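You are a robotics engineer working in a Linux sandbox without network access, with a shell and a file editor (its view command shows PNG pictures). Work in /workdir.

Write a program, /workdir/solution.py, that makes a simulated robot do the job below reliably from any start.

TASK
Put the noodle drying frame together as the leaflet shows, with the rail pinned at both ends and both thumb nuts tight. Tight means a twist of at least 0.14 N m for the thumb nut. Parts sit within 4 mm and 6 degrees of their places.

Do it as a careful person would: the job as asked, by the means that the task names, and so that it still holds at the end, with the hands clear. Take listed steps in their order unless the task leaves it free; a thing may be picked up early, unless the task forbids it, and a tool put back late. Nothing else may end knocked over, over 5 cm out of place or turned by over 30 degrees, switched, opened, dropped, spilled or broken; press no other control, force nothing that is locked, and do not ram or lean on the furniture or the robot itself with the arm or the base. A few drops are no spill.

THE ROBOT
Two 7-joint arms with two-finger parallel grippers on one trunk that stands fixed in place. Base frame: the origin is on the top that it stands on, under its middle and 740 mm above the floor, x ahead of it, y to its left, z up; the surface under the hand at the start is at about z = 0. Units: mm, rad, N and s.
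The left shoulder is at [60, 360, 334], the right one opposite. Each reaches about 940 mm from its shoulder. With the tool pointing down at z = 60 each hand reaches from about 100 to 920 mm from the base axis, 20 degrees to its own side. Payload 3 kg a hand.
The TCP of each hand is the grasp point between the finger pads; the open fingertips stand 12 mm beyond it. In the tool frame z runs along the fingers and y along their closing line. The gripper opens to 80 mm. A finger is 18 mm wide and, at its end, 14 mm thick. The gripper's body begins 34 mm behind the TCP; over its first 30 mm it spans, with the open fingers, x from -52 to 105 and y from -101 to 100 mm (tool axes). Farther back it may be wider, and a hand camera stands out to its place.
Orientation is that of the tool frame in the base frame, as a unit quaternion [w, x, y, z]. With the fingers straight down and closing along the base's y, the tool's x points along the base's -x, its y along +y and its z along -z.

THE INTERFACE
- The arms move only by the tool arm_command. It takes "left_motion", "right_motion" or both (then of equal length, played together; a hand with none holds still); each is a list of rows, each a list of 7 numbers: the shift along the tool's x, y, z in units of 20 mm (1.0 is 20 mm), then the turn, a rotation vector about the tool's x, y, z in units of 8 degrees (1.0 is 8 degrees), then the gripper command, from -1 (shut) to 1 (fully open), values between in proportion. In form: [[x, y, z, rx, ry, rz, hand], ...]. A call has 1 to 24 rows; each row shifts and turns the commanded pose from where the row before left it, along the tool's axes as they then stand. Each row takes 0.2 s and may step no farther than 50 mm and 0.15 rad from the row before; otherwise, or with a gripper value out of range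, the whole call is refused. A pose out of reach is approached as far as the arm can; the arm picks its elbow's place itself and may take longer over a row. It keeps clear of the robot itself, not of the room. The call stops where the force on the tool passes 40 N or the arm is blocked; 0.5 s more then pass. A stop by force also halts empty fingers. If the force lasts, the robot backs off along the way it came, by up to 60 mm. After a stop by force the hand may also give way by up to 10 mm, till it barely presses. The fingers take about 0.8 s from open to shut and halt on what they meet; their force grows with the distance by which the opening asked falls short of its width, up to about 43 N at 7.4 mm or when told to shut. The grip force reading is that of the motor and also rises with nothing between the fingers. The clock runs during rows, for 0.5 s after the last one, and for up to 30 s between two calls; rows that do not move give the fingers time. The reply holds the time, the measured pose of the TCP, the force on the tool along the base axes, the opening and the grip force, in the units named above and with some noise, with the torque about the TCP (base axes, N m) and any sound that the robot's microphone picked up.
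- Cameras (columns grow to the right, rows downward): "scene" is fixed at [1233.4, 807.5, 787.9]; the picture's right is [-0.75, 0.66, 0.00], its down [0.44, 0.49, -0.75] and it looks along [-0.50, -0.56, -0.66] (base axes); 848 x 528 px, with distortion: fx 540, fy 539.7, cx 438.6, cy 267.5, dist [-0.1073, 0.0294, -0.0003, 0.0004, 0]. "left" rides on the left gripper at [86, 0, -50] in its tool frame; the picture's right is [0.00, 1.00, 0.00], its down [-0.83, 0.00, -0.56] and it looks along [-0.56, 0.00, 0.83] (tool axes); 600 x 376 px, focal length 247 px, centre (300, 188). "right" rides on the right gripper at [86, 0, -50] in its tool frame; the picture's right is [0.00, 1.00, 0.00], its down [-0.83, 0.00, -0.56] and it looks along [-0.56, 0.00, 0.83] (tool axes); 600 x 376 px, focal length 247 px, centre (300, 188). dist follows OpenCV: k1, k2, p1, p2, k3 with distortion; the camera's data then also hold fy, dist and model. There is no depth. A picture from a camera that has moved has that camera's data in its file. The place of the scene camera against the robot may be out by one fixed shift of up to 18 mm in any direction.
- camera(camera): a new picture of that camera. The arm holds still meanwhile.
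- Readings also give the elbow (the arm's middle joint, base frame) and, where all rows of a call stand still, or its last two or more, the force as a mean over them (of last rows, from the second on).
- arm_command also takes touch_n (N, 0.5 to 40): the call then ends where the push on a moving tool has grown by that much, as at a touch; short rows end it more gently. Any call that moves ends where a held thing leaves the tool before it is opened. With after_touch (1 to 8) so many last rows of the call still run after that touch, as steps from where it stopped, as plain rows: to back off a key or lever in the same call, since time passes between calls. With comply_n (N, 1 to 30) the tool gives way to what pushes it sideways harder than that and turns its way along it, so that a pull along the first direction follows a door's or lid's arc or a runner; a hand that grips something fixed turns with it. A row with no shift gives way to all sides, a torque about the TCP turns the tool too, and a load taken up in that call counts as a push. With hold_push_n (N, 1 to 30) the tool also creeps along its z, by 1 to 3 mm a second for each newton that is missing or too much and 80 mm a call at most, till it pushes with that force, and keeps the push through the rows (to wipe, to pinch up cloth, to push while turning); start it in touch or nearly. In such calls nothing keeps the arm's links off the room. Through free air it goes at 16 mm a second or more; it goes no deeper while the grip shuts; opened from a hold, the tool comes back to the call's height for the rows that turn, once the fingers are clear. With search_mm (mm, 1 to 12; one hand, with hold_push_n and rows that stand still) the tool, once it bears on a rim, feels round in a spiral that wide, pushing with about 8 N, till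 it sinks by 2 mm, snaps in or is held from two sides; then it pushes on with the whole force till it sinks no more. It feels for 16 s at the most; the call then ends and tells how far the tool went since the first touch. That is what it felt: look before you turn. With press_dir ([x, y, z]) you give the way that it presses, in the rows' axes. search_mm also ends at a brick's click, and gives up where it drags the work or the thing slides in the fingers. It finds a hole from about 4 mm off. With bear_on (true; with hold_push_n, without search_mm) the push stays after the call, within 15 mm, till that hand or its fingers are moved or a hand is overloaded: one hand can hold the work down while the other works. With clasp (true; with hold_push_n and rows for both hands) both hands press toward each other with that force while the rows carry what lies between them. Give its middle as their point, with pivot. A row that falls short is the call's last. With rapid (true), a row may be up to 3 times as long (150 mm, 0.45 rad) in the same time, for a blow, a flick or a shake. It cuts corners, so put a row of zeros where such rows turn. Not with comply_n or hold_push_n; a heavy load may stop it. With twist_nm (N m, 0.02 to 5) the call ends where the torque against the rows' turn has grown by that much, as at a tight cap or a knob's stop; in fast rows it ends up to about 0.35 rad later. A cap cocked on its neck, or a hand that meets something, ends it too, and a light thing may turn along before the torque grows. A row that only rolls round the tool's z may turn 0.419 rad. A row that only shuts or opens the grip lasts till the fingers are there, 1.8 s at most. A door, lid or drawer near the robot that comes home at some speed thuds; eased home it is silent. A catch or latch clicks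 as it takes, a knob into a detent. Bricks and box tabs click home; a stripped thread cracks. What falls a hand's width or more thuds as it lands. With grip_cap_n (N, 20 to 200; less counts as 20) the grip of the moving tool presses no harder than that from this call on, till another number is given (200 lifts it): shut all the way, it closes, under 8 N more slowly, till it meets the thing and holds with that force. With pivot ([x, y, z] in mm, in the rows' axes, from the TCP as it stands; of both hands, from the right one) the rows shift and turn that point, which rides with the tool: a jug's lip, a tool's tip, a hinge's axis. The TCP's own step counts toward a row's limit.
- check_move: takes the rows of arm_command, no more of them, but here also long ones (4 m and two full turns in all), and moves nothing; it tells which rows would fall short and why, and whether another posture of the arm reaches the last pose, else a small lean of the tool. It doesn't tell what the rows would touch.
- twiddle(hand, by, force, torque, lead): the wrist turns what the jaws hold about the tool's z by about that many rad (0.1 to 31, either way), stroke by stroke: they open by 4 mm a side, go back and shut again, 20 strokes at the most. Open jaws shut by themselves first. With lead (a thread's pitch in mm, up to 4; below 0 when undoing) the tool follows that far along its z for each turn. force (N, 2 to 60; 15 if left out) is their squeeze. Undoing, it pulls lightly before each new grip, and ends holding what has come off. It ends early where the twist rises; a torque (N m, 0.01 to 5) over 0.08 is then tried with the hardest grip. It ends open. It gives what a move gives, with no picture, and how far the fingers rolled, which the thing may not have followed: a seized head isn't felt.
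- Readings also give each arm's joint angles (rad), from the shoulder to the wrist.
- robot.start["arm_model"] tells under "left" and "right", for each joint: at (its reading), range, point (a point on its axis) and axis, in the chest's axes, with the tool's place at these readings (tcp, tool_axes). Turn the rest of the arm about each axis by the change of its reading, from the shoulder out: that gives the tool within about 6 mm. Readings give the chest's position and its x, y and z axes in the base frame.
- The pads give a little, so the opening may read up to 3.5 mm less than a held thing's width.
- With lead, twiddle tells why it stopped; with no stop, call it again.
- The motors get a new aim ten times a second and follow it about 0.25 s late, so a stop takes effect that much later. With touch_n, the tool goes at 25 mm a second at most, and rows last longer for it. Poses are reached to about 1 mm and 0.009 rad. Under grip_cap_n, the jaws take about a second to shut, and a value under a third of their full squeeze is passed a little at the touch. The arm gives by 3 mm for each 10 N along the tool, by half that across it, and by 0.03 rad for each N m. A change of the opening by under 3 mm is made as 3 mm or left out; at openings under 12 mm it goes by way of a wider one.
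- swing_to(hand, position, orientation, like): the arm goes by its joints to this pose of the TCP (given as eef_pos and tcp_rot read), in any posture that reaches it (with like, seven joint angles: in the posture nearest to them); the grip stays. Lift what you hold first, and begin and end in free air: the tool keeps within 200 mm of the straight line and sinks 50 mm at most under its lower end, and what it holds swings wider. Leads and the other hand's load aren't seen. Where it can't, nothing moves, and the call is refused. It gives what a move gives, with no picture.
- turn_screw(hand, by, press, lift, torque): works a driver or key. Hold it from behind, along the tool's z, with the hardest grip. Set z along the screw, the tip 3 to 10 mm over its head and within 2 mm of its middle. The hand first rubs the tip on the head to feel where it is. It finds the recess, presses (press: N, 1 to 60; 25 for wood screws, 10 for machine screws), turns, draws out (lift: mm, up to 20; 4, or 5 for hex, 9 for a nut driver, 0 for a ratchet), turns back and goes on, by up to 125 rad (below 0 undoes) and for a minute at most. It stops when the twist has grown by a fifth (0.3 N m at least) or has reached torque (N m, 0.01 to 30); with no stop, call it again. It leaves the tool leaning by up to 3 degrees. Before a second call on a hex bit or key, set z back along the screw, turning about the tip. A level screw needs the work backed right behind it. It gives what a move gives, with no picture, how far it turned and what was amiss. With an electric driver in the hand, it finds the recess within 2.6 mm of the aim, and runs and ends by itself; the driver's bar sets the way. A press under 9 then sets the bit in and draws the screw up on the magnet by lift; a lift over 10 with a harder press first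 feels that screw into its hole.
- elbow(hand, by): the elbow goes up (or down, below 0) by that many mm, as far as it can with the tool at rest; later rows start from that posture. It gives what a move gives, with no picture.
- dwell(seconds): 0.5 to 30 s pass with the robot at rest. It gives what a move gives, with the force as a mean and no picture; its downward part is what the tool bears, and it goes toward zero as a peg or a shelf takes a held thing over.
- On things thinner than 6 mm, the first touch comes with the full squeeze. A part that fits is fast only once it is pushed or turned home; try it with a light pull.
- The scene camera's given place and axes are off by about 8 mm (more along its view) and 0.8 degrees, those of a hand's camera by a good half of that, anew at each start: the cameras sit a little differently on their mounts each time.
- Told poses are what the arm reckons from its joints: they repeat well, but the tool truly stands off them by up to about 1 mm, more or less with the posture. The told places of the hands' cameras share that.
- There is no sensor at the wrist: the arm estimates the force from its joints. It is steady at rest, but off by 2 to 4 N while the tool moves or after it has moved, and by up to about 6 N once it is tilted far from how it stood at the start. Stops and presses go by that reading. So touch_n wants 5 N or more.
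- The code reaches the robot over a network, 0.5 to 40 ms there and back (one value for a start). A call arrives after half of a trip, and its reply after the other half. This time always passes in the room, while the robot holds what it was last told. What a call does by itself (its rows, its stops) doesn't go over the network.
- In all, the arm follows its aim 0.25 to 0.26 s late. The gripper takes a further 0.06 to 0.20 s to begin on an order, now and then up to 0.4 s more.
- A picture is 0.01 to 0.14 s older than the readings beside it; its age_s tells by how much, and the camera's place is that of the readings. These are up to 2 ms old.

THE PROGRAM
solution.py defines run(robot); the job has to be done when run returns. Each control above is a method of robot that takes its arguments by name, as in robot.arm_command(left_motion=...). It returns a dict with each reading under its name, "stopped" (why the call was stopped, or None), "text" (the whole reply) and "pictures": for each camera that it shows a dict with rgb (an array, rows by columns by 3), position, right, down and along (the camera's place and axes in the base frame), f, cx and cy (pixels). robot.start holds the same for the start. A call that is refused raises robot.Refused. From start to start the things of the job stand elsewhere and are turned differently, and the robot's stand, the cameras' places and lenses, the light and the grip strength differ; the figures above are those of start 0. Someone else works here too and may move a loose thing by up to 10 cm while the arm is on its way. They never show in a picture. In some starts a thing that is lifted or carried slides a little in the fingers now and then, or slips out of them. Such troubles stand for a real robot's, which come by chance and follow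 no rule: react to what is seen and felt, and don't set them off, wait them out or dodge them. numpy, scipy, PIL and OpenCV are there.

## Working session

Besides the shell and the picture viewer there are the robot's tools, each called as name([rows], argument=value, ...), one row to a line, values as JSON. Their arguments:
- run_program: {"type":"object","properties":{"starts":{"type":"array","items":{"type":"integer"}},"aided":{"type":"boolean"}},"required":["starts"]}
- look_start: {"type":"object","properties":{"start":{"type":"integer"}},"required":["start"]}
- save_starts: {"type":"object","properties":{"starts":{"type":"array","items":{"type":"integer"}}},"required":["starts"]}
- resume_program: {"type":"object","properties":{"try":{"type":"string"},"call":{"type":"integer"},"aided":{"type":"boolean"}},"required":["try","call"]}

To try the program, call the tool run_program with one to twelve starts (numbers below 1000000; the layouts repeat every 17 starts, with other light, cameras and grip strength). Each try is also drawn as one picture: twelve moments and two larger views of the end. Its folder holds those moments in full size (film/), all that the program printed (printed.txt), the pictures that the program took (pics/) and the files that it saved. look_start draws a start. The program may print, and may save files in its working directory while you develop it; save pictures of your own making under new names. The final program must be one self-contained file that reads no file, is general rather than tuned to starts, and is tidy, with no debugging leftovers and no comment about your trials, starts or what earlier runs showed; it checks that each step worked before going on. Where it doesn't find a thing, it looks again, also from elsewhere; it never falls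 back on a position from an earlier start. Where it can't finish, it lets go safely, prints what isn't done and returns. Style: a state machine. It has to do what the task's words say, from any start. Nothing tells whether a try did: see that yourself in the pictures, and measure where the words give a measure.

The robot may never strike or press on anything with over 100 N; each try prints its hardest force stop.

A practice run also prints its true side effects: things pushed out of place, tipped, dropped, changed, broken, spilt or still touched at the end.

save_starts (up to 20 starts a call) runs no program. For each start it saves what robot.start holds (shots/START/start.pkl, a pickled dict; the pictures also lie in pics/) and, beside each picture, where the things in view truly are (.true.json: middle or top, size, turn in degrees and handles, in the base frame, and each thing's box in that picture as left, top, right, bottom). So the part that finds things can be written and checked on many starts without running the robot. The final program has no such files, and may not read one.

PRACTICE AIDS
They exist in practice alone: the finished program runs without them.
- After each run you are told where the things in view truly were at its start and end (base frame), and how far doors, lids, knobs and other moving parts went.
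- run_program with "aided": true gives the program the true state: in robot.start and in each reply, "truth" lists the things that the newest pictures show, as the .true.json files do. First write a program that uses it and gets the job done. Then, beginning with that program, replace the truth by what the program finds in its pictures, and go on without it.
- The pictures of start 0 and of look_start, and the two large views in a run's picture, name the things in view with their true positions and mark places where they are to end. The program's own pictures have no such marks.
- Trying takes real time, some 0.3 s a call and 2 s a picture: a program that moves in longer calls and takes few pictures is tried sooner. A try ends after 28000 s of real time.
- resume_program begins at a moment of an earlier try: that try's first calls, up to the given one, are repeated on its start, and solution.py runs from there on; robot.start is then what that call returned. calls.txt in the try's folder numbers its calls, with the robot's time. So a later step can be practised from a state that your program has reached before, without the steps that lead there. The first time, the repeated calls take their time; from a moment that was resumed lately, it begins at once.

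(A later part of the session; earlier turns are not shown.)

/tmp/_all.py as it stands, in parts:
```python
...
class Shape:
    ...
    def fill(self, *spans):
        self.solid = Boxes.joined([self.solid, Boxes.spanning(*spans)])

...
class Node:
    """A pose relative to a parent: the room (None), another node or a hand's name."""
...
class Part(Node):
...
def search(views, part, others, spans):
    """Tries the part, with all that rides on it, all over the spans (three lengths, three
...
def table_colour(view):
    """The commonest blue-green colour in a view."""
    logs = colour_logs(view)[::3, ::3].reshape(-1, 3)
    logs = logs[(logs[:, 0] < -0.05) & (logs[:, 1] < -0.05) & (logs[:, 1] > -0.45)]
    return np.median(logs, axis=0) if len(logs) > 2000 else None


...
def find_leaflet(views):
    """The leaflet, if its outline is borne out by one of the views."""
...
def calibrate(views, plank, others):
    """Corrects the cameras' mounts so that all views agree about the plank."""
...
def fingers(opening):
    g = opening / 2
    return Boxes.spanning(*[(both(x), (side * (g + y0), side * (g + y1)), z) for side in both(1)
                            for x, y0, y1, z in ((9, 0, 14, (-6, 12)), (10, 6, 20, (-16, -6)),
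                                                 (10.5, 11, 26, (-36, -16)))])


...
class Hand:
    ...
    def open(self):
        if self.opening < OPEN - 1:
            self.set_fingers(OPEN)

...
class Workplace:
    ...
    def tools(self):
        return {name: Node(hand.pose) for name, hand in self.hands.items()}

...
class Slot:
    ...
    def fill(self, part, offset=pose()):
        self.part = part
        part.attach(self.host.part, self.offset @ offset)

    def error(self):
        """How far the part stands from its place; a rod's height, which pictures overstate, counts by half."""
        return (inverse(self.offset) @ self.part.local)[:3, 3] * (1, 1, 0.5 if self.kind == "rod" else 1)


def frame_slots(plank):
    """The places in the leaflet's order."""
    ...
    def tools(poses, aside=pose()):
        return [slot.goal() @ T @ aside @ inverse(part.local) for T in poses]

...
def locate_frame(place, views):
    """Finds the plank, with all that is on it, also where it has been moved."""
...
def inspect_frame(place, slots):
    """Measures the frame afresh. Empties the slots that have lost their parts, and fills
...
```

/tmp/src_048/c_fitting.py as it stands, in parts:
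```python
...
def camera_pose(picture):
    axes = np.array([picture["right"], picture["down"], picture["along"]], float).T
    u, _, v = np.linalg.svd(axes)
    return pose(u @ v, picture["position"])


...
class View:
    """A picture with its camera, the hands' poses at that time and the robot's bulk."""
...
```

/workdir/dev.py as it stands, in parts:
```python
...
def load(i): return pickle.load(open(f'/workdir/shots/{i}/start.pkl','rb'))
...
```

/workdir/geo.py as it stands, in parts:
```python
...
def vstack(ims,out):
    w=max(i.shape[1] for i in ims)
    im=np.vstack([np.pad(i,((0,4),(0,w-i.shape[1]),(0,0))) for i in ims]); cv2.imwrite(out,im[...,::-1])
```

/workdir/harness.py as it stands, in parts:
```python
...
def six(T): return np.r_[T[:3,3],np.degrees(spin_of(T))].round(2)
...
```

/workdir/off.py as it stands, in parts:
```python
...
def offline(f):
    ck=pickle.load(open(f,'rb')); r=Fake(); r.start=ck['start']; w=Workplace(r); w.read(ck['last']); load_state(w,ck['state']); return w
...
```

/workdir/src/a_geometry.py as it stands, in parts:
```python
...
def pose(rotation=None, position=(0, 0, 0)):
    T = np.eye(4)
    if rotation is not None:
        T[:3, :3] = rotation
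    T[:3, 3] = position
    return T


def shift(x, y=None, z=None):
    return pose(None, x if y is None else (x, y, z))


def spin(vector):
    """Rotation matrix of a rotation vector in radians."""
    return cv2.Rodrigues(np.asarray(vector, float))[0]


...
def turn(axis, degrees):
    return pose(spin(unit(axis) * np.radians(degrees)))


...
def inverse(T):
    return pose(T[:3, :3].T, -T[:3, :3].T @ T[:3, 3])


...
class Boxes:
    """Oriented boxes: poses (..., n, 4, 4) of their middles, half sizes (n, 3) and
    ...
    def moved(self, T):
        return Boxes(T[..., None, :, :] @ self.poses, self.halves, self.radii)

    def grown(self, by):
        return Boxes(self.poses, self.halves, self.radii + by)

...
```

View /workdir/v/pins.png

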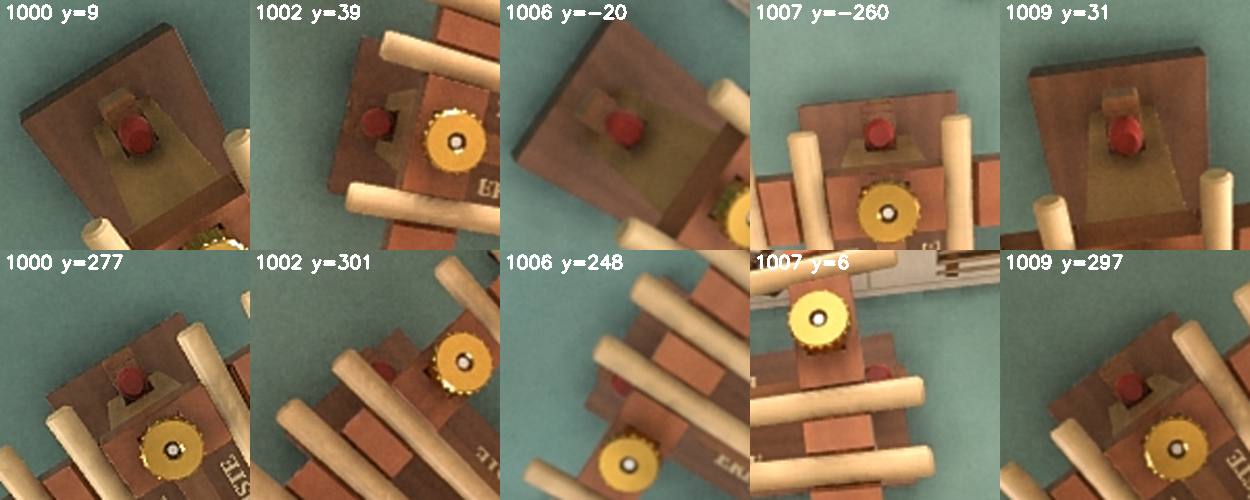

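run_program(starts=[1012,1013,1014,1015,1016], aided=false)

```text
start 1012: the program ran to its end; ended at 1255 s after 659 calls; force stops 0; side effects: none; picture: runs/050_start1012/film.png
truly, at the start (base frame, mm): frame plank middle [660.0, 153.0, 14.0], turned -88.0 degrees; frame upright middle [730.0, 363.0, 8.0], turned 9.0 degrees; notched arm middle [638.0, 688.0, 11.0], turned -97.0 degrees; locking pin middle [829.0, 216.0, 26.0], turned 88.0 degrees; frame upright middle [722.0, 441.0, 8.0], turned 6.0 degrees; notched arm middle [722.0, 567.0, 11.0], turned -82.0 degrees; locking pin middle [793.0, 221.0, 24.0], turned -88.0 degrees; frame rail middle [750.0, 150.0, 10.0], turned 90.0 degrees; drying rod middle [711.0, -301.0, 16.0], turned -172.0 degrees; drying rod middle [705.0, -262.0, 16.0], turned -172.0 degrees; drying rod middle [698.0, -218.0, 16.0], turned -172.0 degrees; drying rod middle [692.0, -176.0, 16.0], turned -172.0 degrees; drying rod middle [686.0, -135.0, 16.0], turned -172.0 degrees; drying rod middle [680.0, -93.0, 16.0], turned -172.0 degrees; thumb nut middle [838.0, 78.0, 8.0], turned 150.0 degrees; thumb nut middle [791.0, 160.0, 8.0], turned 80.0 degrees
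truly, at the end (base frame, mm): frame plank middle [661.0, 153.0, 14.0], turned -88.0 degrees; frame upright middle [665.0, 38.0, 118.0], turned -88.0 degrees; notched arm middle [665.0, 37.0, 209.0], turned -88.0 degrees; locking pin middle [665.0, 19.0, 101.0], turned -53.0 degrees; frame upright middle [657.0, 268.0, 118.0], turned -89.0 degrees; notched arm middle [657.0, 268.0, 209.0], turned -88.0 degrees; locking pin middle [657.0, 286.0, 101.0], turned -81.0 degrees; frame rail middle [662.0, 152.0, 97.0], turned 92.0 degrees; drying rod middle [629.0, 153.0, 217.0], turned -88.0 degrees; drying rod middle [693.0, 155.0, 217.0], turned -88.0 degrees; drying rod middle [569.0, 151.0, 217.0], turned -88.0 degrees; drying rod middle [600.0, 152.0, 217.0], turned -88.0 degrees; drying rod middle [753.0, 157.0, 217.0], turned -88.0 degrees; drying rod middle [723.0, 155.0, 217.0], turned -88.0 degrees; thumb nut middle [657.0, 268.0, 228.0], turned -111.0 degrees; thumb nut middle [665.0, 38.0, 228.0], turned 121.0 degrees
The frame is together.

start 1013: the program ran to its end; ended at 1286 s after 734 calls; force stops 0; side effects: none; picture: runs/050_start1013/film.png
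truly, at the start (base frame, mm): frame plank middle [640.0, 273.0, 14.0], turned 93.0 degrees; frame upright middle [658.0, 476.0, 8.0], turned -2.0 degrees; notched arm middle [725.0, 629.0, 11.0], turned 98.0 degrees; locking pin middle [834.0, 208.0, 24.0], turned 168.0 degrees; frame upright middle [698.0, 556.0, 8.0], turned 6.0 degrees; notched arm middle [680.0, 787.0, 11.0], turned -85.0 degrees; locking pin middle [871.0, 313.0, 24.0], turned -140.0 degrees; frame rail middle [741.0, 250.0, 10.0], turned 87.0 degrees; drying rod middle [668.0, -209.0, 16.0], turned -163.0 degrees; drying rod middle [657.0, -171.0, 16.0], turned -163.0 degrees; drying rod middle [643.0, -129.0, 16.0], turned -163.0 degrees; drying rod middle [631.0, -89.0, 16.0], turned -163.0 degrees; drying rod middle [618.0, -49.0, 16.0], turned -163.0 degrees; drying rod middle [606.0, -9.0, 16.0], turned -163.0 degrees; thumb nut middle [834.0, 107.0, 8.0], turned 89.0 degrees; thumb nut middle [808.0, 156.0, 8.0], turned -57.0 degrees
truly, at the end (base frame, mm): frame plank middle [640.0, 273.0, 14.0], turned 93.0 degrees; frame upright middle [635.0, 388.0, 118.0], turned -88.0 degrees; notched arm middle [635.0, 388.0, 209.0], turned 92.0 degrees; locking pin middle [647.0, 137.0, 101.0], turned -39.0 degrees; frame upright middle [646.0, 158.0, 118.0], turned -88.0 degrees; notched arm middle [645.0, 158.0, 209.0], turned -87.0 degrees; locking pin middle [634.0, 405.0, 101.0], turned -154.0 degrees; frame rail middle [641.0, 271.0, 97.0], turned 93.0 degrees; drying rod middle [548.0, 269.0, 217.0], turned 93.0 degrees; drying rod middle [578.0, 270.0, 217.0], turned -87.0 degrees; drying rod middle [702.0, 274.0, 217.0], turned -87.0 degrees; drying rod middle [672.0, 273.0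, 217.0], turned -87.0 degrees; drying rod middle [732.0, 278.0, 217.0], turned -87.0 degrees; drying rod middle [608.0, 271.0, 217.0], turned -87.0 degrees; thumb nut middle [646.0, 158.0, 228.0], turned 165.0 degrees; thumb nut middle [635.0, 388.0, 228.0], turned -38.0 degrees
The frame is together.

start 1014: the program ran to its end; ended at 3332 s after 2173 calls; force stops 0; side effects: none; picture: runs/050_start1014/film.png
truly, at the start (base frame, mm): frame plank middle [647.0, 83.0, 14.0], turned -86.0 degrees; frame upright middle [642.0, 308.0, 8.0], turned 0.0 degrees; notched arm middle [753.0, 458.0, 11.0], turned -89.0 degrees; locking pin middle [849.0, 233.0, 26.0], turned 106.0 degrees; frame upright middle [757.0, 394.0, 8.0], turned 3.0 degrees; notched arm middle [669.0, 616.0, 11.0], turned 43.0 degrees; locking pin middle [787.0, 290.0, 24.0], turned -64.0 degrees; frame rail middle [750.0, 100.0, 10.0], turned 90.0 degrees; drying rod middle [718.0, -365.0, 16.0], turned -168.0 degrees; drying rod middle [709.0, -326.0, 16.0], turned -168.0 degrees; drying rod middle [700.0, -283.0, 16.0], turned -168.0 degrees; drying rod middle [691.0, -242.0, 16.0], turned -168.0 degrees; drying rod middle [682.0, -201.0, 16.0], turned -168.0 degrees; drying rod middle [673.0, -160.0, 16.0], turned -168.0 degrees; thumb nut middle [840.0, -12.0, 8.0], turned 130.0 degrees; thumb nut middle [792.0, 96.0, 8.0], turned 104.0 degrees
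truly, at the end (base frame, mm): frame plank middle [648.0, 84.0, 14.0], turned -86.0 degrees; frame upright middle [639.0, 198.0, 118.0], turned -86.0 degrees; notched arm middle [639.0, 199.0, 209.0], turned -86.0 degrees; frame upright middle [657.0, -31.0, 118.0], turned 94.0 degrees; notched arm middle [656.0, -32.0, 209.0], turned -86.0 degrees; locking pin middle [637.0, 219.0, 101.0], turned -98.0 degrees; frame rail middle [647.0, 85.0, 97.0], turned 94.0 degrees; drying rod middle [555.0, 78.0, 217.0], turned -86.0 degrees; drying rod middle [616.0, 81.0, 217.0], turned -86.0 degrees; drying rod middle [680.0, 87.0, 217.0], turned -86.0 degrees; drying rod middle [585.0, 80.0, 217.0], turned -86.0 degrees; drying rod middle [709.0, 89.0, 217.0], turned -86.0 degrees; drying rod middle [739.0, 92.0, 217.0], turned -86.0 degrees; thumb nut middle [657.0, -31.0, 228.0], turned -123.0 degrees; thumb nut middle [639.0, 198.0, 228.0], turned 112.0 degrees
Trouble: the rail is not where it was.
Trouble: the fingers missed the rail.
Trouble: no pin can be taken to its place.
Trouble: no pin can be taken to its place.
Trouble: no pin can be taken to its place.
Trouble: no pin can be taken to its place.
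Trouble: no pin can be taken to its place.
Trouble: no pin can be taken to its place.
Trouble: no pin can be taken to its place.
Trouble: no pin can be taken to its place.
Trouble: no pin can be taken to its place.
Trouble: no pin can be taken to its place.
Trouble: no pin can be taken to its place.
Not done: rail, pin

start 1015: the program ran to its end; ended at 1122 s after 588 calls; force stops 0; side effects: none; picture: runs/050_start1015/film.png
truly, at the start (base frame, mm): frame plank middle [573.0, 166.0, 14.0], turned -102.0 degrees; frame upright middle [693.0, 375.0, 8.0], turned 9.0 degrees; notched arm middle [702.0, 519.0, 11.0], turned 88.0 degrees; locking pin middle [777.0, 228.0, 24.0], turned -174.0 degrees; frame upright middle [690.0, 448.0, 8.0], turned 3.0 degrees; notched arm middle [701.0, 713.0, 11.0], turned 139.0 degrees; locking pin middle [856.0, 272.0, 26.0], turned -103.0 degrees; frame rail middle [712.0, 152.0, 10.0], turned 98.0 degrees; drying rod middle [711.0, -284.0, 16.0], turned -161.0 degrees; drying rod middle [698.0, -247.0, 16.0], turned -161.0 degrees; drying rod middle [683.0, -205.0, 16.0], turned -161.0 degrees; drying rod middle [670.0, -165.0, 16.0], turned -161.0 degrees; drying rod middle [656.0, -125.0, 16.0], turned -161.0 degrees; drying rod middle [643.0, -86.0, 16.0], turned -161.0 degrees; thumb nut middle [825.0, 0.0, 8.0], turned -94.0 degrees; thumb nut middle [778.0, 141.0, 8.0], turned -17.0 degrees
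truly, at the end (base frame, mm): frame plank middle [574.0, 164.0, 14.0], turned -102.0 degrees; frame upright middle [550.0, 52.0, 118.0], turned -103.0 degrees; notched arm middle [598.0, 277.0, 209.0], turned 78.0 degrees; locking pin middle [603.0, 295.0, 101.0], turned -177.0 degrees; frame upright middle [598.0, 277.0, 118.0], turned -103.0 degrees; notched arm middle [550.0, 52.0, 209.0], turned 78.0 degrees; locking pin middle [547.0, 34.0, 101.0], turned 43.0 degrees; frame rail middle [574.0, 164.0, 97.0], turned 78.0 degrees; drying rod middle [483.0, 183.0, 217.0], turned -102.0 degrees; drying rod middle [605.0, 157.0, 217.0], turned -102.0 degrees; drying rod middle [513.0, 177.0, 217.0], turned -102.0 degrees; drying rod middle [542.0, 170.0, 217.0], turned -102.0 degrees; drying rod middle [634.0, 152.0, 217.0], turned -102.0 degrees; drying rod middle [663.0, 143.0, 217.0], turned -102.0 degrees; thumb nut middle [550.0, 52.0, 228.0], turned 148.0 degrees; thumb nut middle [598.0, 277.0, 228.0], turned -6.0 degrees
The frame is together.

start 1016: the program ran to its end; ended at 1270 s after 680 calls; force stops 0; side effects: none; picture: runs/050_start1016/film.png
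truly, at the start (base frame, mm): frame plank middle [636.0, 103.0, 14.0], turned 81.0 degrees; frame upright middle [772.0, 321.0, 8.0], turned 11.0 degrees; notched arm middle [612.0, 532.0, 11.0], turned -92.0 degrees; locking pin middle [757.0, 119.0, 24.0], turned -170.0 degrees; frame upright middle [716.0, 415.0, 8.0], turned -5.0 degrees; notched arm middle [735.0, 643.0, 11.0], turned -64.0 degrees; locking pin middle [752.0, 237.0, 24.0], turned -6.0 degrees; frame rail middle [800.0, 100.0, 10.0], turned 90.0 degrees; drying rod middle [681.0, -325.0, 16.0], turned 172.0 degrees; drying rod middle [687.0, -286.0, 16.0], turned 172.0 degrees; drying rod middle [693.0, -242.0, 16.0], turned 172.0 degrees; drying rod middle [699.0, -201.0, 16.0], turned 172.0 degrees; drying rod middle [705.0, -159.0, 16.0], turned 172.0 degrees; drying rod middle [711.0, -118.0, 16.0], turned 172.0 degrees; thumb nut middle [854.0, -29.0, 8.0], turned -12.0 degrees; thumb nut middle [893.0, 72.0, 8.0], turned 74.0 degrees
truly, at the end (base frame, mm): frame plank middle [635.0, 104.0, 14.0], turned 81.0 degrees; frame upright middle [653.0, 217.0, 118.0], turned -100.0 degrees; notched arm middle [617.0, -10.0, 209.0], turned -99.0 degrees; locking pin middle [614.0, -27.0, 101.0], turned 19.0 degrees; frame upright middle [617.0, -10.0, 118.0], turned -99.0 degrees; notched arm middle [654.0, 217.0, 209.0], turned -99.0 degrees; locking pin middle [656.0, 237.0, 101.0], turned -24.0 degrees; frame rail middle [636.0, 106.0, 97.0], turned 81.0 degrees; drying rod middle [667.0, 99.0, 217.0], turned -99.0 degrees; drying rod middle [697.0, 94.0, 217.0], turned -99.0 degrees; drying rod middle [574.0, 113.0, 217.0], turned -99.0 degrees; drying rod middle [604.0, 109.0,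 217.0], turned -99.0 degrees; drying rod middle [726.0, 88.0, 217.0], turned -99.0 degrees; drying rod middle [545.0, 119.0, 217.0], turned -99.0 degrees; thumb nut middle [617.0, -10.0, 228.0], turned -95.0 degrees; thumb nut middle [653.0, 217.0, 228.0], turned -177.0 degrees
Trouble: the rail has slipped out of the fingers.
The frame is together.
```

View /workdir/runs/050_start1014/film.png

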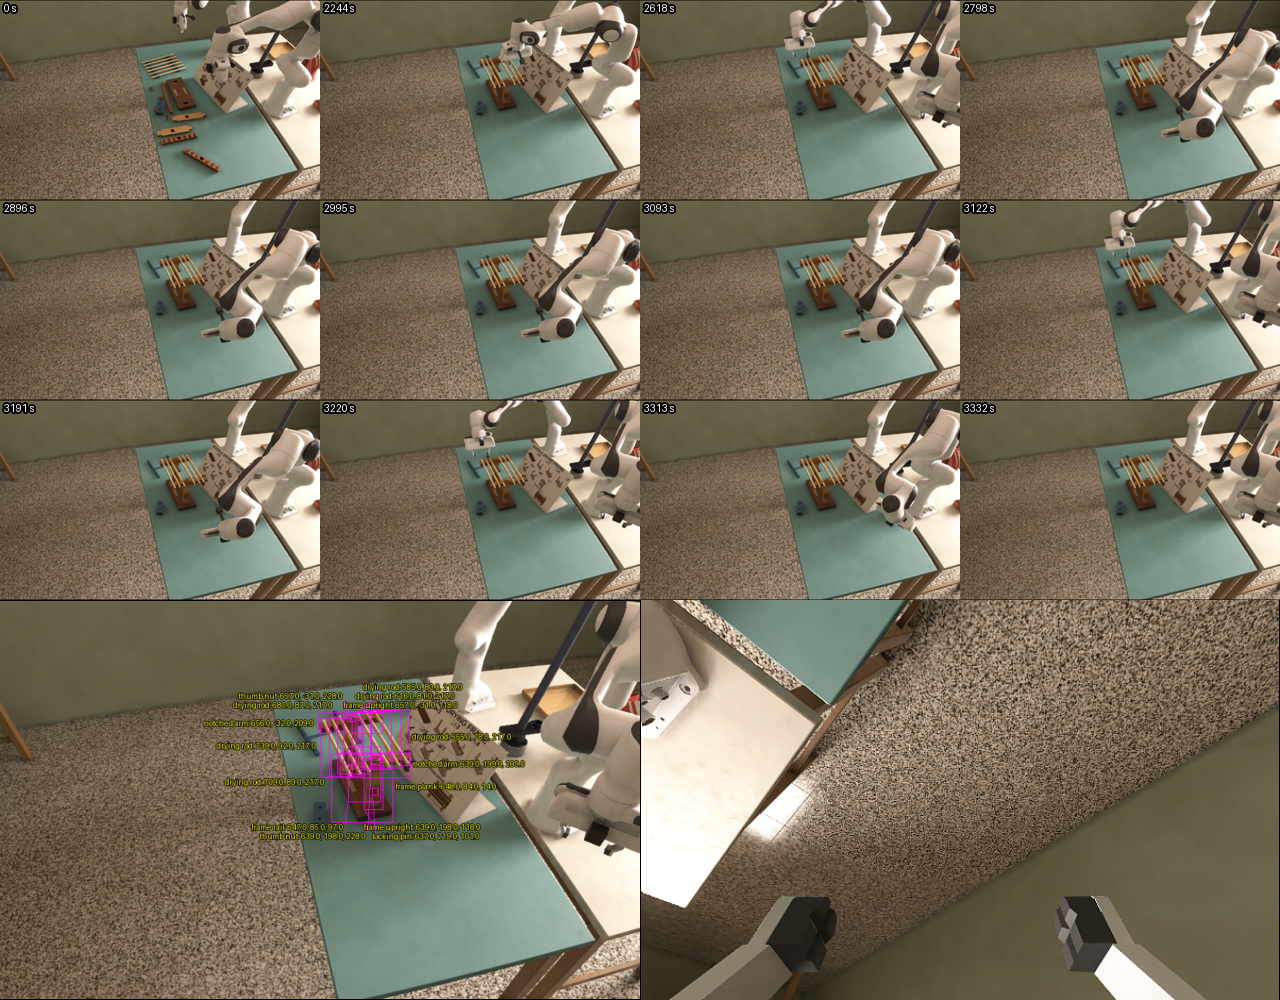

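```bash
cd /workdir; cp solution.py /tmp/solution_17.py; cp solution.py solution_17tries.bak; cat runs/050_start1014/printed.txt; sed -n 560,800p runs/050_start1014/calls.txt | awk '{printf "%s:%s:%s ", $1,$2,substr($4,1,3)} END{print ""}' | cut -c1-3800; ls runs/050_start1014/pics | grep png | sort -n | awk -F_ '$1>520 && $1<900' | tr '\n' ' '
```

```text
Trouble: the rail is not where it was.
Trouble: the fingers missed the rail.
Trouble: no pin can be taken to its place.
Trouble: no pin can be taken to its place.
Trouble: no pin can be taken to its place.
Trouble: no pin can be taken to its place.
Trouble: no pin can be taken to its place.
Trouble: no pin can be taken to its place.
Trouble: no pin can be taken to its place.
Trouble: no pin can be taken to its place.
Trouble: no pin can be taken to its place.
Trouble: no pin can be taken to its place.
Trouble: no pin can be taken to its place.
Not done: rail, pin
560:1260.6:swi 561:1262.7:swi 562:1264.5:swi 563:1265.7:swi 564:1265.7:cam 565:1265.7:cam 566:1267.5:arm 567:1270.3:arm 568:1271.4:arm 569:1272.8:arm 570:1272.8:cam 571:1274.2:swi 572:1275.6:swi 573:1276.4:swi 574:1276.4:cam 575:1278.1:arm 576:1280.0:arm 577:1280.8:arm 578:1281.9:arm 579:1283.4:arm 580:1285.0:arm 581:1285.0:cam 582:1285.0:cam 583:1291.3:swi 584:1292.7:swi 585:1294.0:swi 586:1294.0:cam 587:1294.0:cam 588:1295.8:arm 589:1298.5:arm 590:1299.9:arm 591:1301.2:arm 592:1301.2:cam 593:1302.7:swi 594:1304.9:swi 595:1306.5:swi 596:1306.5:cam 597:1308.4:arm 598:1310.3:arm 599:1311.1:arm 600:1312.2:arm 601:1313.8:arm 602:1315.3:arm 603:1315.3:cam 604:1315.3:cam 605:1324.3:swi 606:1325.7:swi 607:1327.1:swi 608:1328.5:swi 609:1328.5:cam 610:1328.6:cam 611:1330.3:arm 612:1333.0:arm 613:1334.3:arm 614:1335.7:arm 615:1335.7:cam 616:1337.4:swi 617:1339.2:swi 618:1341.0:swi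 619:1342.6:swi 620:1344.3:swi 621:1345.6:swi 622:1347.0:swi 623:1347.0:cam 624:1348.8:arm 625:1350.7:arm 626:1351.4:arm 627:1352.6:arm 628:1354.1:arm 629:1355.7:arm 630:1355.7:cam 631:1355.7:cam 632:1359.2:swi 633:1360.7:swi 634:1362.2:swi 635:1363.4:swi 636:1363.4:cam 637:1363.5:cam 638:1365.1:arm 639:1367.9:arm 640:1369.0:arm 641:1370.3:arm 642:1370.4:cam 643:1371.9:swi 644:1373.8:swi 645:1373.8:cam 646:1376.9:arm 647:1378.9:arm 648:1379.6:arm 649:1380.7:arm 650:1382.3:arm 651:1383.6:arm 652:1383.6:cam 653:1383.7:cam 654:1386.8:swi 655:1386.8:cam 656:1388.6:swi 657:1390.3:swi 658:1392.1:swi 659:1392.1:cam 660:1392.1:cam 661:1397.1:swi 662:1399.1:swi 663:1401.3:swi 664:1401.4:cam 665:1403.0:swi 666:1404.6:swi 667:1406.2:swi 668:1407.8:swi 669:1407.8:cam 670:1407.8:cam 671:1411.1:swi 672:1411.1:cam 673:1413.1:swi 674:1413.2:cam 675:1413.2:cam 676:1415.7:swi 677:1417.2:swi 678:1418.5:swi 679:1421.1:swi 680:1422.8:swi 681:1424.7:swi 682:1427.2:swi 683:1428.4:swi 684:1428.4:cam 685:1430.7:swi 686:1431.9:swi 687:1433.2:swi 688:1435.4:swi 689:1436.7:swi 690:1438.0:swi 691:1439.2:swi 692:1439.3:cam 693:1439.3:cam 694:1441.3:swi 695:1443.2:swi 696:1445.3:swi 697:1446.7:swi 698:1448.0:swi 699:1448.0:cam 700:1449.1:swi 701:1450.8:swi 702:1452.6:swi 703:1454.3:swi 704:1456.1:swi 705:1457.8:swi 706:1458.7:swi 707:1458.7:cam 708:1458.8:cam 709:1461.8:swi 710:1463.8:swi 711:1465.1:swi 712:1466.5:swi 713:1468.6:swi 714:1469.9:swi 715:1469.9:cam 716:1471.0:swi 717:1471.0:cam 718:1471.1:cam 719:1473.6:swi 720:1475.7:swi 721:1477.8:swi 722:1479.8:swi 723:1479.8:cam 724:1481.8:swi 725:1481.8:cam 726:1481.8:cam 727:1484.0:swi 728:1485.5:swi 729:1487.6:swi 730:1488.8:swi 731:1488.8:cam 732:1490.7:swi 733:1490.7:cam 734:1490.7:cam 735:1492.6:swi 736:1494.6:swi 737:1496.2:swi 738:1496.2:cam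 739:1497.5:swi 740:1497.5:cam 741:1497.5:cam 742:1499.5:swi 743:1501.1:swi 744:1501.1:cam 745:1503.1:swi 746:1503.1:cam 747:1503.2:cam 748:1506.3:swi 749:1507.8:swi 750:1507.9:cam 751:1509.1:swi 752:1509.1:cam 753:1509.2:cam 754:1511.8:swi 755:1513.9:swi 756:1513.9:cam 757:1514.0:cam 758:1517.4:dwe 759:1519.7:arm 760:1521.3:swi 761:1522.6:swi 762:1523.8:swi 763:1523.8:cam 764:1525.6:swi 765:1527.4:swi 766:1529.2:swi 767:1530.9:swi 768:1530.9:cam 769:1531.0:cam 770:1536.0:swi 771:1537.5:swi 772:1539.6:swi 773:1541.5:swi 774:1543.5:swi 775:1545.4:swi 776:1545.4:cam 777:1546.4:swi 778:1548.1:swi 779:1549.8:swi 780:1551.5:swi 781:1553.2:swi 782:1554.9:swi 783:1555.8:swi 784:1555.8:cam 785:1555.9:cam 786:1558.2:swi 787:1559.7:swi 788:1561.1:swi 789:1562.4:swi 790:1564.8:swi 791:1566.4:swi 792:1568.0:swi 793:1568.0:cam 794:1569.9:swi 795:1571.6:swi 796:1571.6:cam 797:1571.7:cam 798:1574.7:swi 799:1576.0:swi 800:1578.0:swi 
521_left.png 524_scene.png 525_left.png 528_scene.png 529_left.png 533_left.png 534_scene.png 542_left.png 543_scene.png 550_right.png 551_scene.png 556_right.png 561_right.png 568_right.png 569_scene.png 573_right.png 574_scene.png 579_right.png 584_right.png 591_right.png 592_scene.png 597_right.png 598_scene.png 603_right.png 607_right.png 614_right.png 615_scene.png 619_right.png 620_scene.png 625_right.png 629_right.png 636_right.png 637_scene.png 642_right.png 643_scene.png 648_right.png 656_right.png 663_right.png 664_scene.png 669_right.png 670_scene.png 675_right.png 678_right.png 685_right.png 686_scene.png 688_right.png 692_right.png 693_scene.png 697_right.png 702_right.png 703_scene.png 705_right.png 707_right.png 708_scene.png 717_left.png 725_left.png 726_scene.png 732_left.png 740_left.png 741_scene.png 748_right.png 750_right.png 751_scene.png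 756_left.png 758_left.png 759_scene.png 764_right.png 766_right.png 767_scene.png 771_left.png 773_left.png 774_scene.png 777_right.png 779_right.png 780_scene.png 783_right.png 785_right.png 786_scene.png 789_right.png 790_scene.png 796_right.png 801_right.png 802_scene.png 809_left.png 817_left.png 818_scene.png 826_right.png 829_right.png 830_scene.png 836_left.png 838_left.png 839_scene.png 844_right.png 846_right.png 847_scene.png 851_left.png 853_left.png 854_scene.png 857_right.png 859_right.png 860_scene.png 863_right.png 865_right.png 866_scene.png 869_right.png 870_scene.png 881_right.png 886_right.png 887_scene.png 895_left.png 
```

```bash
cd /workdir; cat > t11_.py <<'E'
import glob,json,numpy as np,cv2,sys
x,y,a=648,84,-86; u=np.array([np.cos(np.radians(a)),np.sin(np.radians(a)),0])
fs=[f for f in sorted(glob.glob('runs/050_start1014/pics/*.png'),key=lambda f:int(f.split('/')[-1].split('_')[0])) if 'scene' not in f]
num=lambda f:int(f.split('/')[-1].split('_')[0])
fs=[f for f in fs if 670<num(f)<900]+fs[-30:]
out=[]
for f in fs:
    c=json.load(open(f[:-3]+'json')); im=cv2.imread(f); e=np.array([x,y,112])+135*u
    d=e-c['position']; z=d@c['along']; px=int(c['cx']+c['f']*(d@c['right'])/z); py=int(c['cy']+c['f']*(d@c['down'])/z)
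    if not(z>0 and 0<px<600 and 0<py<376): continue
    pad=cv2.copyMakeBorder(im,70,70,70,70,cv2.BORDER_CONSTANT); crop=cv2.resize(pad[py+20:py+120,px+20:px+120],(200,200),interpolation=cv2.INTER_CUBIC)
    cv2.putText(crop,f.split('/')[-1][:-4],(4,18),0,0.6,(255,255,255),2); out.append(crop)
out=out[:12]+out[-6:]
cv2.imwrite('v/pins.png',np.vstack([np.hstack(out[k:k+6]) for k in (0,6,12)])); print('ok')
E
python3 t11_.py
```

```text
ok
```

View /workdir/v/pins.png

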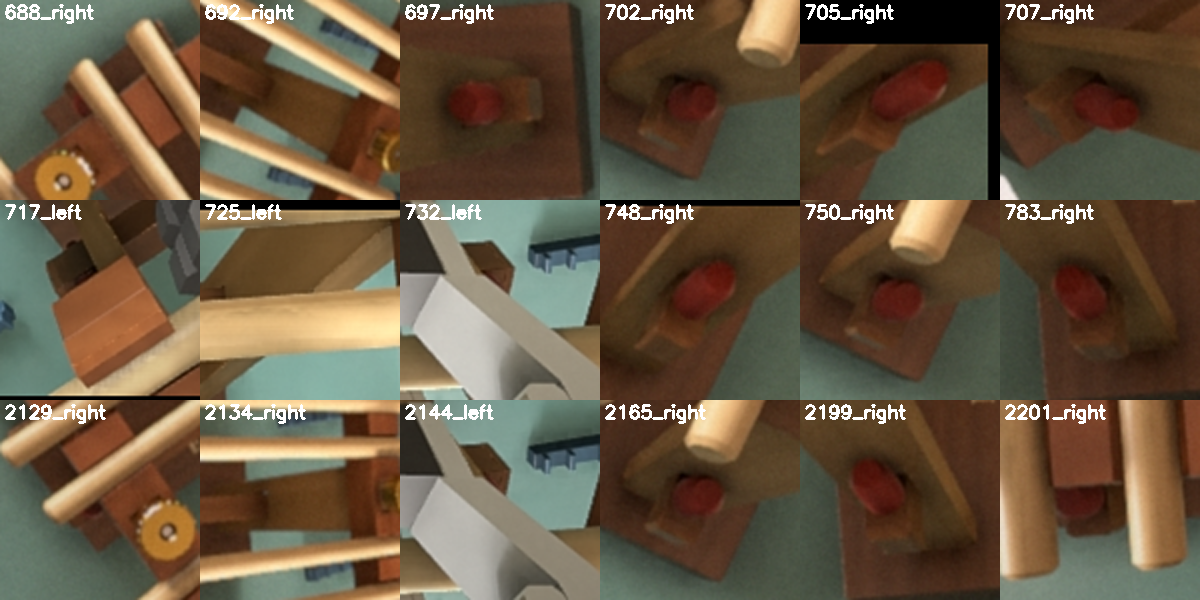

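```bash
cd /workdir; cat > t12_.py <<'E'
from off import *
from PIL import Image
import dev
run='runs/050_start1014'
base=offline('runs/048_start165/ck_00.pkl'); told={n:h.told_mount for n,h in base.hands.items()}
files=sorted(glob.glob(run+'/pics/*.png'),key=lambda f:int(f.split('/')[-1].split('_')[0]))
num=lambda f:int(f.split('/')[-1].split('_')[0])
def pic(f):
    p=json.load(open(f[:-3]+'json')); p['rgb']=np.array(Image.open(f).convert('RGB')); return p
mounts={n:Node(told[n],n) for n in told}; colours={}; scene=[None]
def view(f):
    p=pic(f); cam=f[:-4].split('_')[-1]; tools={n:Node(shift(0,0,2000)) for n in told}; bulk=Boxes()
    if cam=='scene': mount=Node(camera_pose(p) if scene[0] is None else scene[0])
    else: mount=mounts[cam]; tools[cam]=Node(camera_pose(p)@inverse(told[cam])); bulk=fingers(80).grown(1.5).moved(tools[cam].local)
    v=View(p,mount,tools,bulk); c=table_colour(v)
    if c is not None: colours[cam]=c
    v.table_colour=colours[cam]; return v
first=[f for f in files if num(f)>0][:11]; print([f.split('/')[-1] for f in first])
V=[view(f) for f in first]; leaflet=find_leaflet(V[:5])
plank=Part('plank',shift(647,83,0)@turn(Z,94)); print(len(calibrate(V,plank,[leaflet])),six(plank.local)); scene[0]=V[0].mount.local
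def fresh():
    w=copy.copy(base); w.plank=Part('plank',shift(1,1,0)@plank.local); w.parts=[leaflet,w.plank]; slots=frame_slots(w.plank)
    for s in slots: s.fill(Part(s.kind,pose())); s.settled=True; w.parts.append(s.part)
    return w,slots
def check(*nums):
    w,slots=fresh(); vs=[view(f) for f in files if num(f) in nums]
    globals()['look_at_frame']=lambda place: vs; dev.look_at_frame=lambda place: vs
    inspect_frame(w,slots); print(nums,'rail',slots[2].error(),'empty',[s.kind for s in slots if not s.part],flush=True)
if __name__=='__main__':
    check(688,692,693); check(2129,2134,2135)
E
timeout 500 python3 t12_.py 2>&1 | cut -c1-170 | grep -vE "inspect (rod|nut)"; grep -n -A32 "^def search_in" src/c_fitting.py; grep -n -A6 "^def search(" src/c_fitting.py
```

```text
['011_scene.png', '016_left.png', '019_left.png', '026_right.png', '030_right.png', '034_right.png', '037_right.png', '041_right.png', '051_left.png', '054_left.png', '05
10 [646.07  83.23   0.    -0.03  -0.01  94.08]
Traceback (most recent call last):
  File "/workdir/t12_.py", line 30, in <module>
    check(688,692,693); check(2129,2134,2135)
    ~~~~~^^^^^^^^^^^^^
  File "/workdir/t12_.py", line 28, in check
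    inspect_frame(w,slots); print(nums,'rail',slots[2].error(),'empty',[s.kind for s in slots if not s.part],flush=True)
    ~~~~~~~~~~~~~^^^^^^^^^
  File "/tmp/_all.py", line 2653, in inspect_frame
    print('  skew',[round(six(inverse(place.plank.local)@s.part.world())[5],2) for s in slots if s.part and s.kind in ('upright','arm')],file=LOG)
                          ^^^
NameError: name 'six' is not defined
155:def search_in(axes, views, part, others, spans):
156-    """The same for a loose part, with the spans given in other axes than the room's."""
157-    part.attach(Node(axes), inverse(axes) @ part.local)
158-    search(views, part, others, spans)
159-    part.attach(None, part.world())
160-
161-
162-def twist_rows(node, pivot, tools, points, gradients):
163-    """How residuals change with a node's shift and turn in its parent's axes."""
164-    parent = node.world(tools) @ inverse(node.local)
165-    g = gradients @ parent[:3, :3]
166-    return np.hstack([g, np.cross(carry(inverse(parent), points) - pivot, g)])
167-
168-
169-class Agreement:
170-    """How much of the parts' edges a fit has met in the pictures."""
171-
172-    def __init__(self, matches):
173-        self.matches = matches
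174-
175-    def expected(self, *parts):
176-        return sum(m.weights.sum() for m in self.matches if m.part in parts)
177-
178-    def amount(self, *parts):
179-        return sum(m.weights[np.abs(m.errors) < 1.0].sum() for m in self.matches if m.part in parts)
180-
181-    def share(self, *parts):
182-        return self.amount(*parts) / max(self.expected(*parts), 1e-6)
183-
184-    def under(self, share, *parts):
185-        """Whether the parts should show well and less than this share of them does."""
186-        return self.expected(*parts) > 12 and self.share(*parts) < share
187-
118:def search(views, part, others, spans):
119-    """Tries the part, with all that rides on it, all over the spans (three lengths, three
120-    angles, either way) and leaves it where its edges lie best on those of the views."""
121-    group = [part] + [other for other in others if other.rides_on(part)]
122-    squares = (carry(part.local, part.shape.edges[:, :3]) - pivot_of(part)) ** 2
123-    scale = np.r_[1, 1, 1, np.radians(np.sqrt((squares.sum(1, keepdims=True) - squares).max(0)))]
124-    spans = np.array(spans) * scale
```

```bash
cd /workdir; sed -i 's/^import dev$/import dev; dev.six=six; dev.shares=shares/' t12_.py; timeout 500 python3 t12_.py 2>&1 | cut -c1-170 | grep -vE "inspect (rod|nut|arm)"; sed -n 125,153p src/c_fitting.py
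```

```text
['011_scene.png', '016_left.png', '019_left.png', '026_right.png', '030_right.png', '034_right.png', '037_right.png', '041_right.png', '051_left.png', '054_left.png', '05
10 [646.07  83.23   0.    -0.03  -0.01  94.08]
  skew [np.float64(-0.1), np.float64(-0.01), np.float64(-0.25), np.float64(-0.09)]
  inspect pin [-0.07 -0.04 -0.01  0.06 -0.11  0.  ] 0.79 6 [0.9 0.7]
  inspect pin [ 0.02 -0.01  0.    0.01  0.03 -0.  ] 0.5 0 [0.53 0.2 ]
(688, 692, 693) rail [ 0.06  0.24 -0.01] empty []
  skew [np.float64(0.0), np.float64(0.09), np.float64(-0.05), np.float64(0.16)]
  inspect pin [ 0.    0.01 -0.02 -0.02 -0.01  0.  ] 0.48 3 [0.93 0.7 ]
  inspect pin [ 0. -0.  0.  0.  0. -0.] 1.0 0 [0.23 0.22]
(2129, 2134, 2135) rail [1.76 0.62 0.01] empty []
    step = 2.0
    while np.prod(2 * np.floor(spans / step + 0.3) + 1) > 2500:
        step *= 1.2
    while True:
        grid = np.array(list(itertools.product(*[np.arange(-n, n + 1) for n in np.floor(spans / step + 0.3)])))
        grid = grid * step / scale
        turns, pivot = Rotation.from_rotvec(grid[:, 3:], degrees=True).as_matrix(), pivot_of(part)
        score = -1e-6 * (grid ** 2).sum(1)
        for view in views:
            to_parent, edges = part.local @ inverse(part.world(view.tools)), []
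            for member in group:
                e = view.visible_edges(member, [part, *others])
                points = carry(to_parent @ member.world(view.tools), e.points)
                edges.append(np.c_[points, e.normals, e.weights][e.convex])
            edges = np.vstack(edges)
            if len(edges) < 4:
                continue
            every, camera = len(edges) // 130 + 1, to_parent @ view.camera
            points, (nx, ny, weights) = edges[::every, :3], edges[::every, 3:].T
            pixels = view.project((points - pivot) @ turns.transpose(0, 2, 1) + pivot + grid[:, None, :3], camera)
            distance = length(points.mean(0) - camera[:3, 3])
            field = sample(view.edge_field(0.55 * step * view.focal[0] / distance), pixels)
            score += (field * np.c_[nx * nx - ny * ny, 2 * nx * ny]).sum(2) @ weights * every
        best = score.argmax()
        part.local = about(pivot, pose(turns[best], grid[best, :3])) @ part.local
        if step <= 2.0:
            return
        spans, step = np.minimum(spans, 1.2 * step), max(step / 2.4, 2.0)
```

```bash
cd /workdir; cat > t13_.py <<'E'
from t12_ import *
import io
rng=np.random.default_rng(int(sys.argv[1])); vs0=None
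for k in range(9):
    w,slots=fresh(); vs=[view(f) for f in files if num(f) in (688,692,693)]
    w.plank.local=shift(*rng.normal(0,0.5,2),0)@w.plank.local
    for s in slots:
        if s.kind=='rail': s.fill(s.part,shift(rng.normal(0,1.2),*rng.normal(0,0.4,2)))
        if s.kind=='rod': s.fill(s.part,shift(rng.normal(0,1.5),*rng.normal(0,0.4,2)))
    dev.look_at_frame=lambda place: vs; buf=io.StringIO(); dev.LOG=buf
    inspect_frame(w,slots); print('rail',slots[2].error(),'empty',[s.kind for s in slots if not s.part],[l[-22:] for l in buf.getvalue().splitlines() if 'inspect pin' in l],flush=True)
E
(timeout 300 python3 t13_.py 1 > /tmp/a.txt 2>&1 & timeout 300 python3 t13_.py 2 2>&1; wait; cat /tmp/a.txt) | grep -E "^rail|Error" | cut -c1-150
```

```text
rail [0.95 0.09 0.64] empty [] ['  ] 0.47 3 [0.91 0.7 ]', '.  ] 1.0 1 [0.6  0.18]']
rail [ 0.33  0.36 -0.56] empty [] ['  ] 0.67 5 [0.92 0.7 ]', '.  ] 1.0 1 [0.55 0.19]']
rail [1.33 0.34 0.41] empty [] ['  ] 0.44 3 [0.92 0.7 ]', '.  ] 1.0 1 [0.58 0.18]']
rail [-0.06  0.17  0.15] empty [] ['0.  ] 0.79 6 [0.9 0.7]', '.  ] 1.0 1 [0.54 0.2 ]']
rail [-0.21  0.17 -0.15] empty [] ['0.  ] 0.79 6 [0.9 0.7]', '.  ] 0.0 0 [0.53 0.2 ]']
rail [1.21 0.34 0.04] empty [] ['  ] 0.47 3 [0.92 0.7 ]', '.  ] 1.0 1 [0.57 0.18]']
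rail [ 0.54  0.22 -0.14] empty [] ['  ] 0.67 5 [0.92 0.7 ]', '.  ] 1.0 1 [0.56 0.19]']
rail [ 0.8   0.27 -0.06] empty [] ['  ] 0.61 4 [0.92 0.7 ]', '.  ] 1.0 1 [0.57 0.18]']
rail [0.45 0.23 0.19] empty [] ['  ] 0.63 5 [0.91 0.7 ]', '.  ] 1.0 0 [0.54 0.19]']
rail [0.26 0.15 0.31] empty [] ['0.  ] 0.73 5 [0.9 0.7]', '.  ] 1.0 1 [0.56 0.19]']
rail [-0.2   0.19 -0.16] empty [] ['0.  ] 0.79 6 [0.9 0.7]', '.  ] 0.0 0 [0.53 0.2 ]']
rail [0.38 0.31 0.11] empty [] ['  ] 0.69 5 [0.91 0.7 ]', '.  ] 1.0 1 [0.55 0.19]']
rail [1.02 0.24 0.28] empty [] ['  ] 0.49 4 [0.92 0.7 ]', '.  ] 1.0 1 [0.58 0.18]']
rail [ 0.61  0.06 -0.06] empty [] ['  ] 0.61 4 [0.92 0.7 ]', '.  ] 1.0 0 [0.56 0.19]']
rail [0.32 0.2  0.21] empty [] ['  ] 0.69 5 [0.91 0.7 ]', '.  ] 1.0 1 [0.55 0.19]']
rail [0.31 0.37 0.01] empty [] ['  ] 0.69 5 [0.91 0.7 ]', '.  ] 1.0 1 [0.54 0.19]']
rail [0.17 0.33 0.25] empty [] ['0.  ] 0.75 5 [0.9 0.7]', '.  ] 1.0 1 [0.55 0.19]']
rail [ 0.36  0.14 -0.55] empty [] ['  ] 0.67 5 [0.92 0.7 ]', '.  ] 1.0 0 [0.55 0.19]']
```

```bash
cd /workdir; cat > t13_.py <<'E'
from t12_ import *
import io
rng=np.random.default_rng(int(sys.argv[1])); m0=mounts['right'].local; s0=scene[0]; out=[]
vs=[view(f) for f in files if num(f) in (688,692,693)]
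for k in range(25):
    w,slots=fresh()
    mounts['right'].local=m0@shift(rng.normal(0,0.4,3))@pose(spin(np.radians(rng.normal(0,0.08,3))))
    w.plank.local=shift(*rng.normal(0,0.5,2),0)@w.plank.local@turn(Z,180*(k%2))
    slots[2].fill(slots[2].part,shift(rng.normal(0,1.2),*rng.normal(0,0.4,2)))
    for v in vs: v.cache={k:x for k,x in v.cache.items() if isinstance(k,(str,float,int))}
    dev.LOG=io.StringIO(); locate_frame(w,vs); search(vs,slots[2].part,w.parts,(45,0,0,0,0,0)); out.append(round(slots[2].error()[0]))
print('rail',out)
E
(timeout 300 python3 t13_.py 1 > /tmp/a.txt 2>&1 & timeout 300 python3 t13_.py 2 2>&1; wait; cat /tmp/a.txt) | tail -8 | cut -c1-170
```

```text
['011_scene.png', '016_left.png', '019_left.png', '026_right.png', '030_right.png', '034_right.png', '037_right.png', '041_right.png', '051_left.png', '054_left.png', '05
10 [646.07  83.23   0.    -0.03  -0.01  94.08]
rail [0, -1, 1, -2, 0, 0, 0, 0, 1, -1, 1, -1, 1, -1, 2, -1, 0, 0, 0, -1, 1, -2, 0, 0, 0]
['011_scene.png', '016_left.png', '019_left.png', '026_right.png', '030_right.png', '034_right.png', '037_right.png', '041_right.png', '051_left.png', '054_left.png', '05
10 [646.07  83.23   0.    -0.03  -0.01  94.08]
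rail [0, 0, 1, -1, 1, 1, 0, -1, 0, -2, 1, -1, 1, -1, -1, 0, 1, -2, 0, 0, 1, -1, 0, 3, 1]
```

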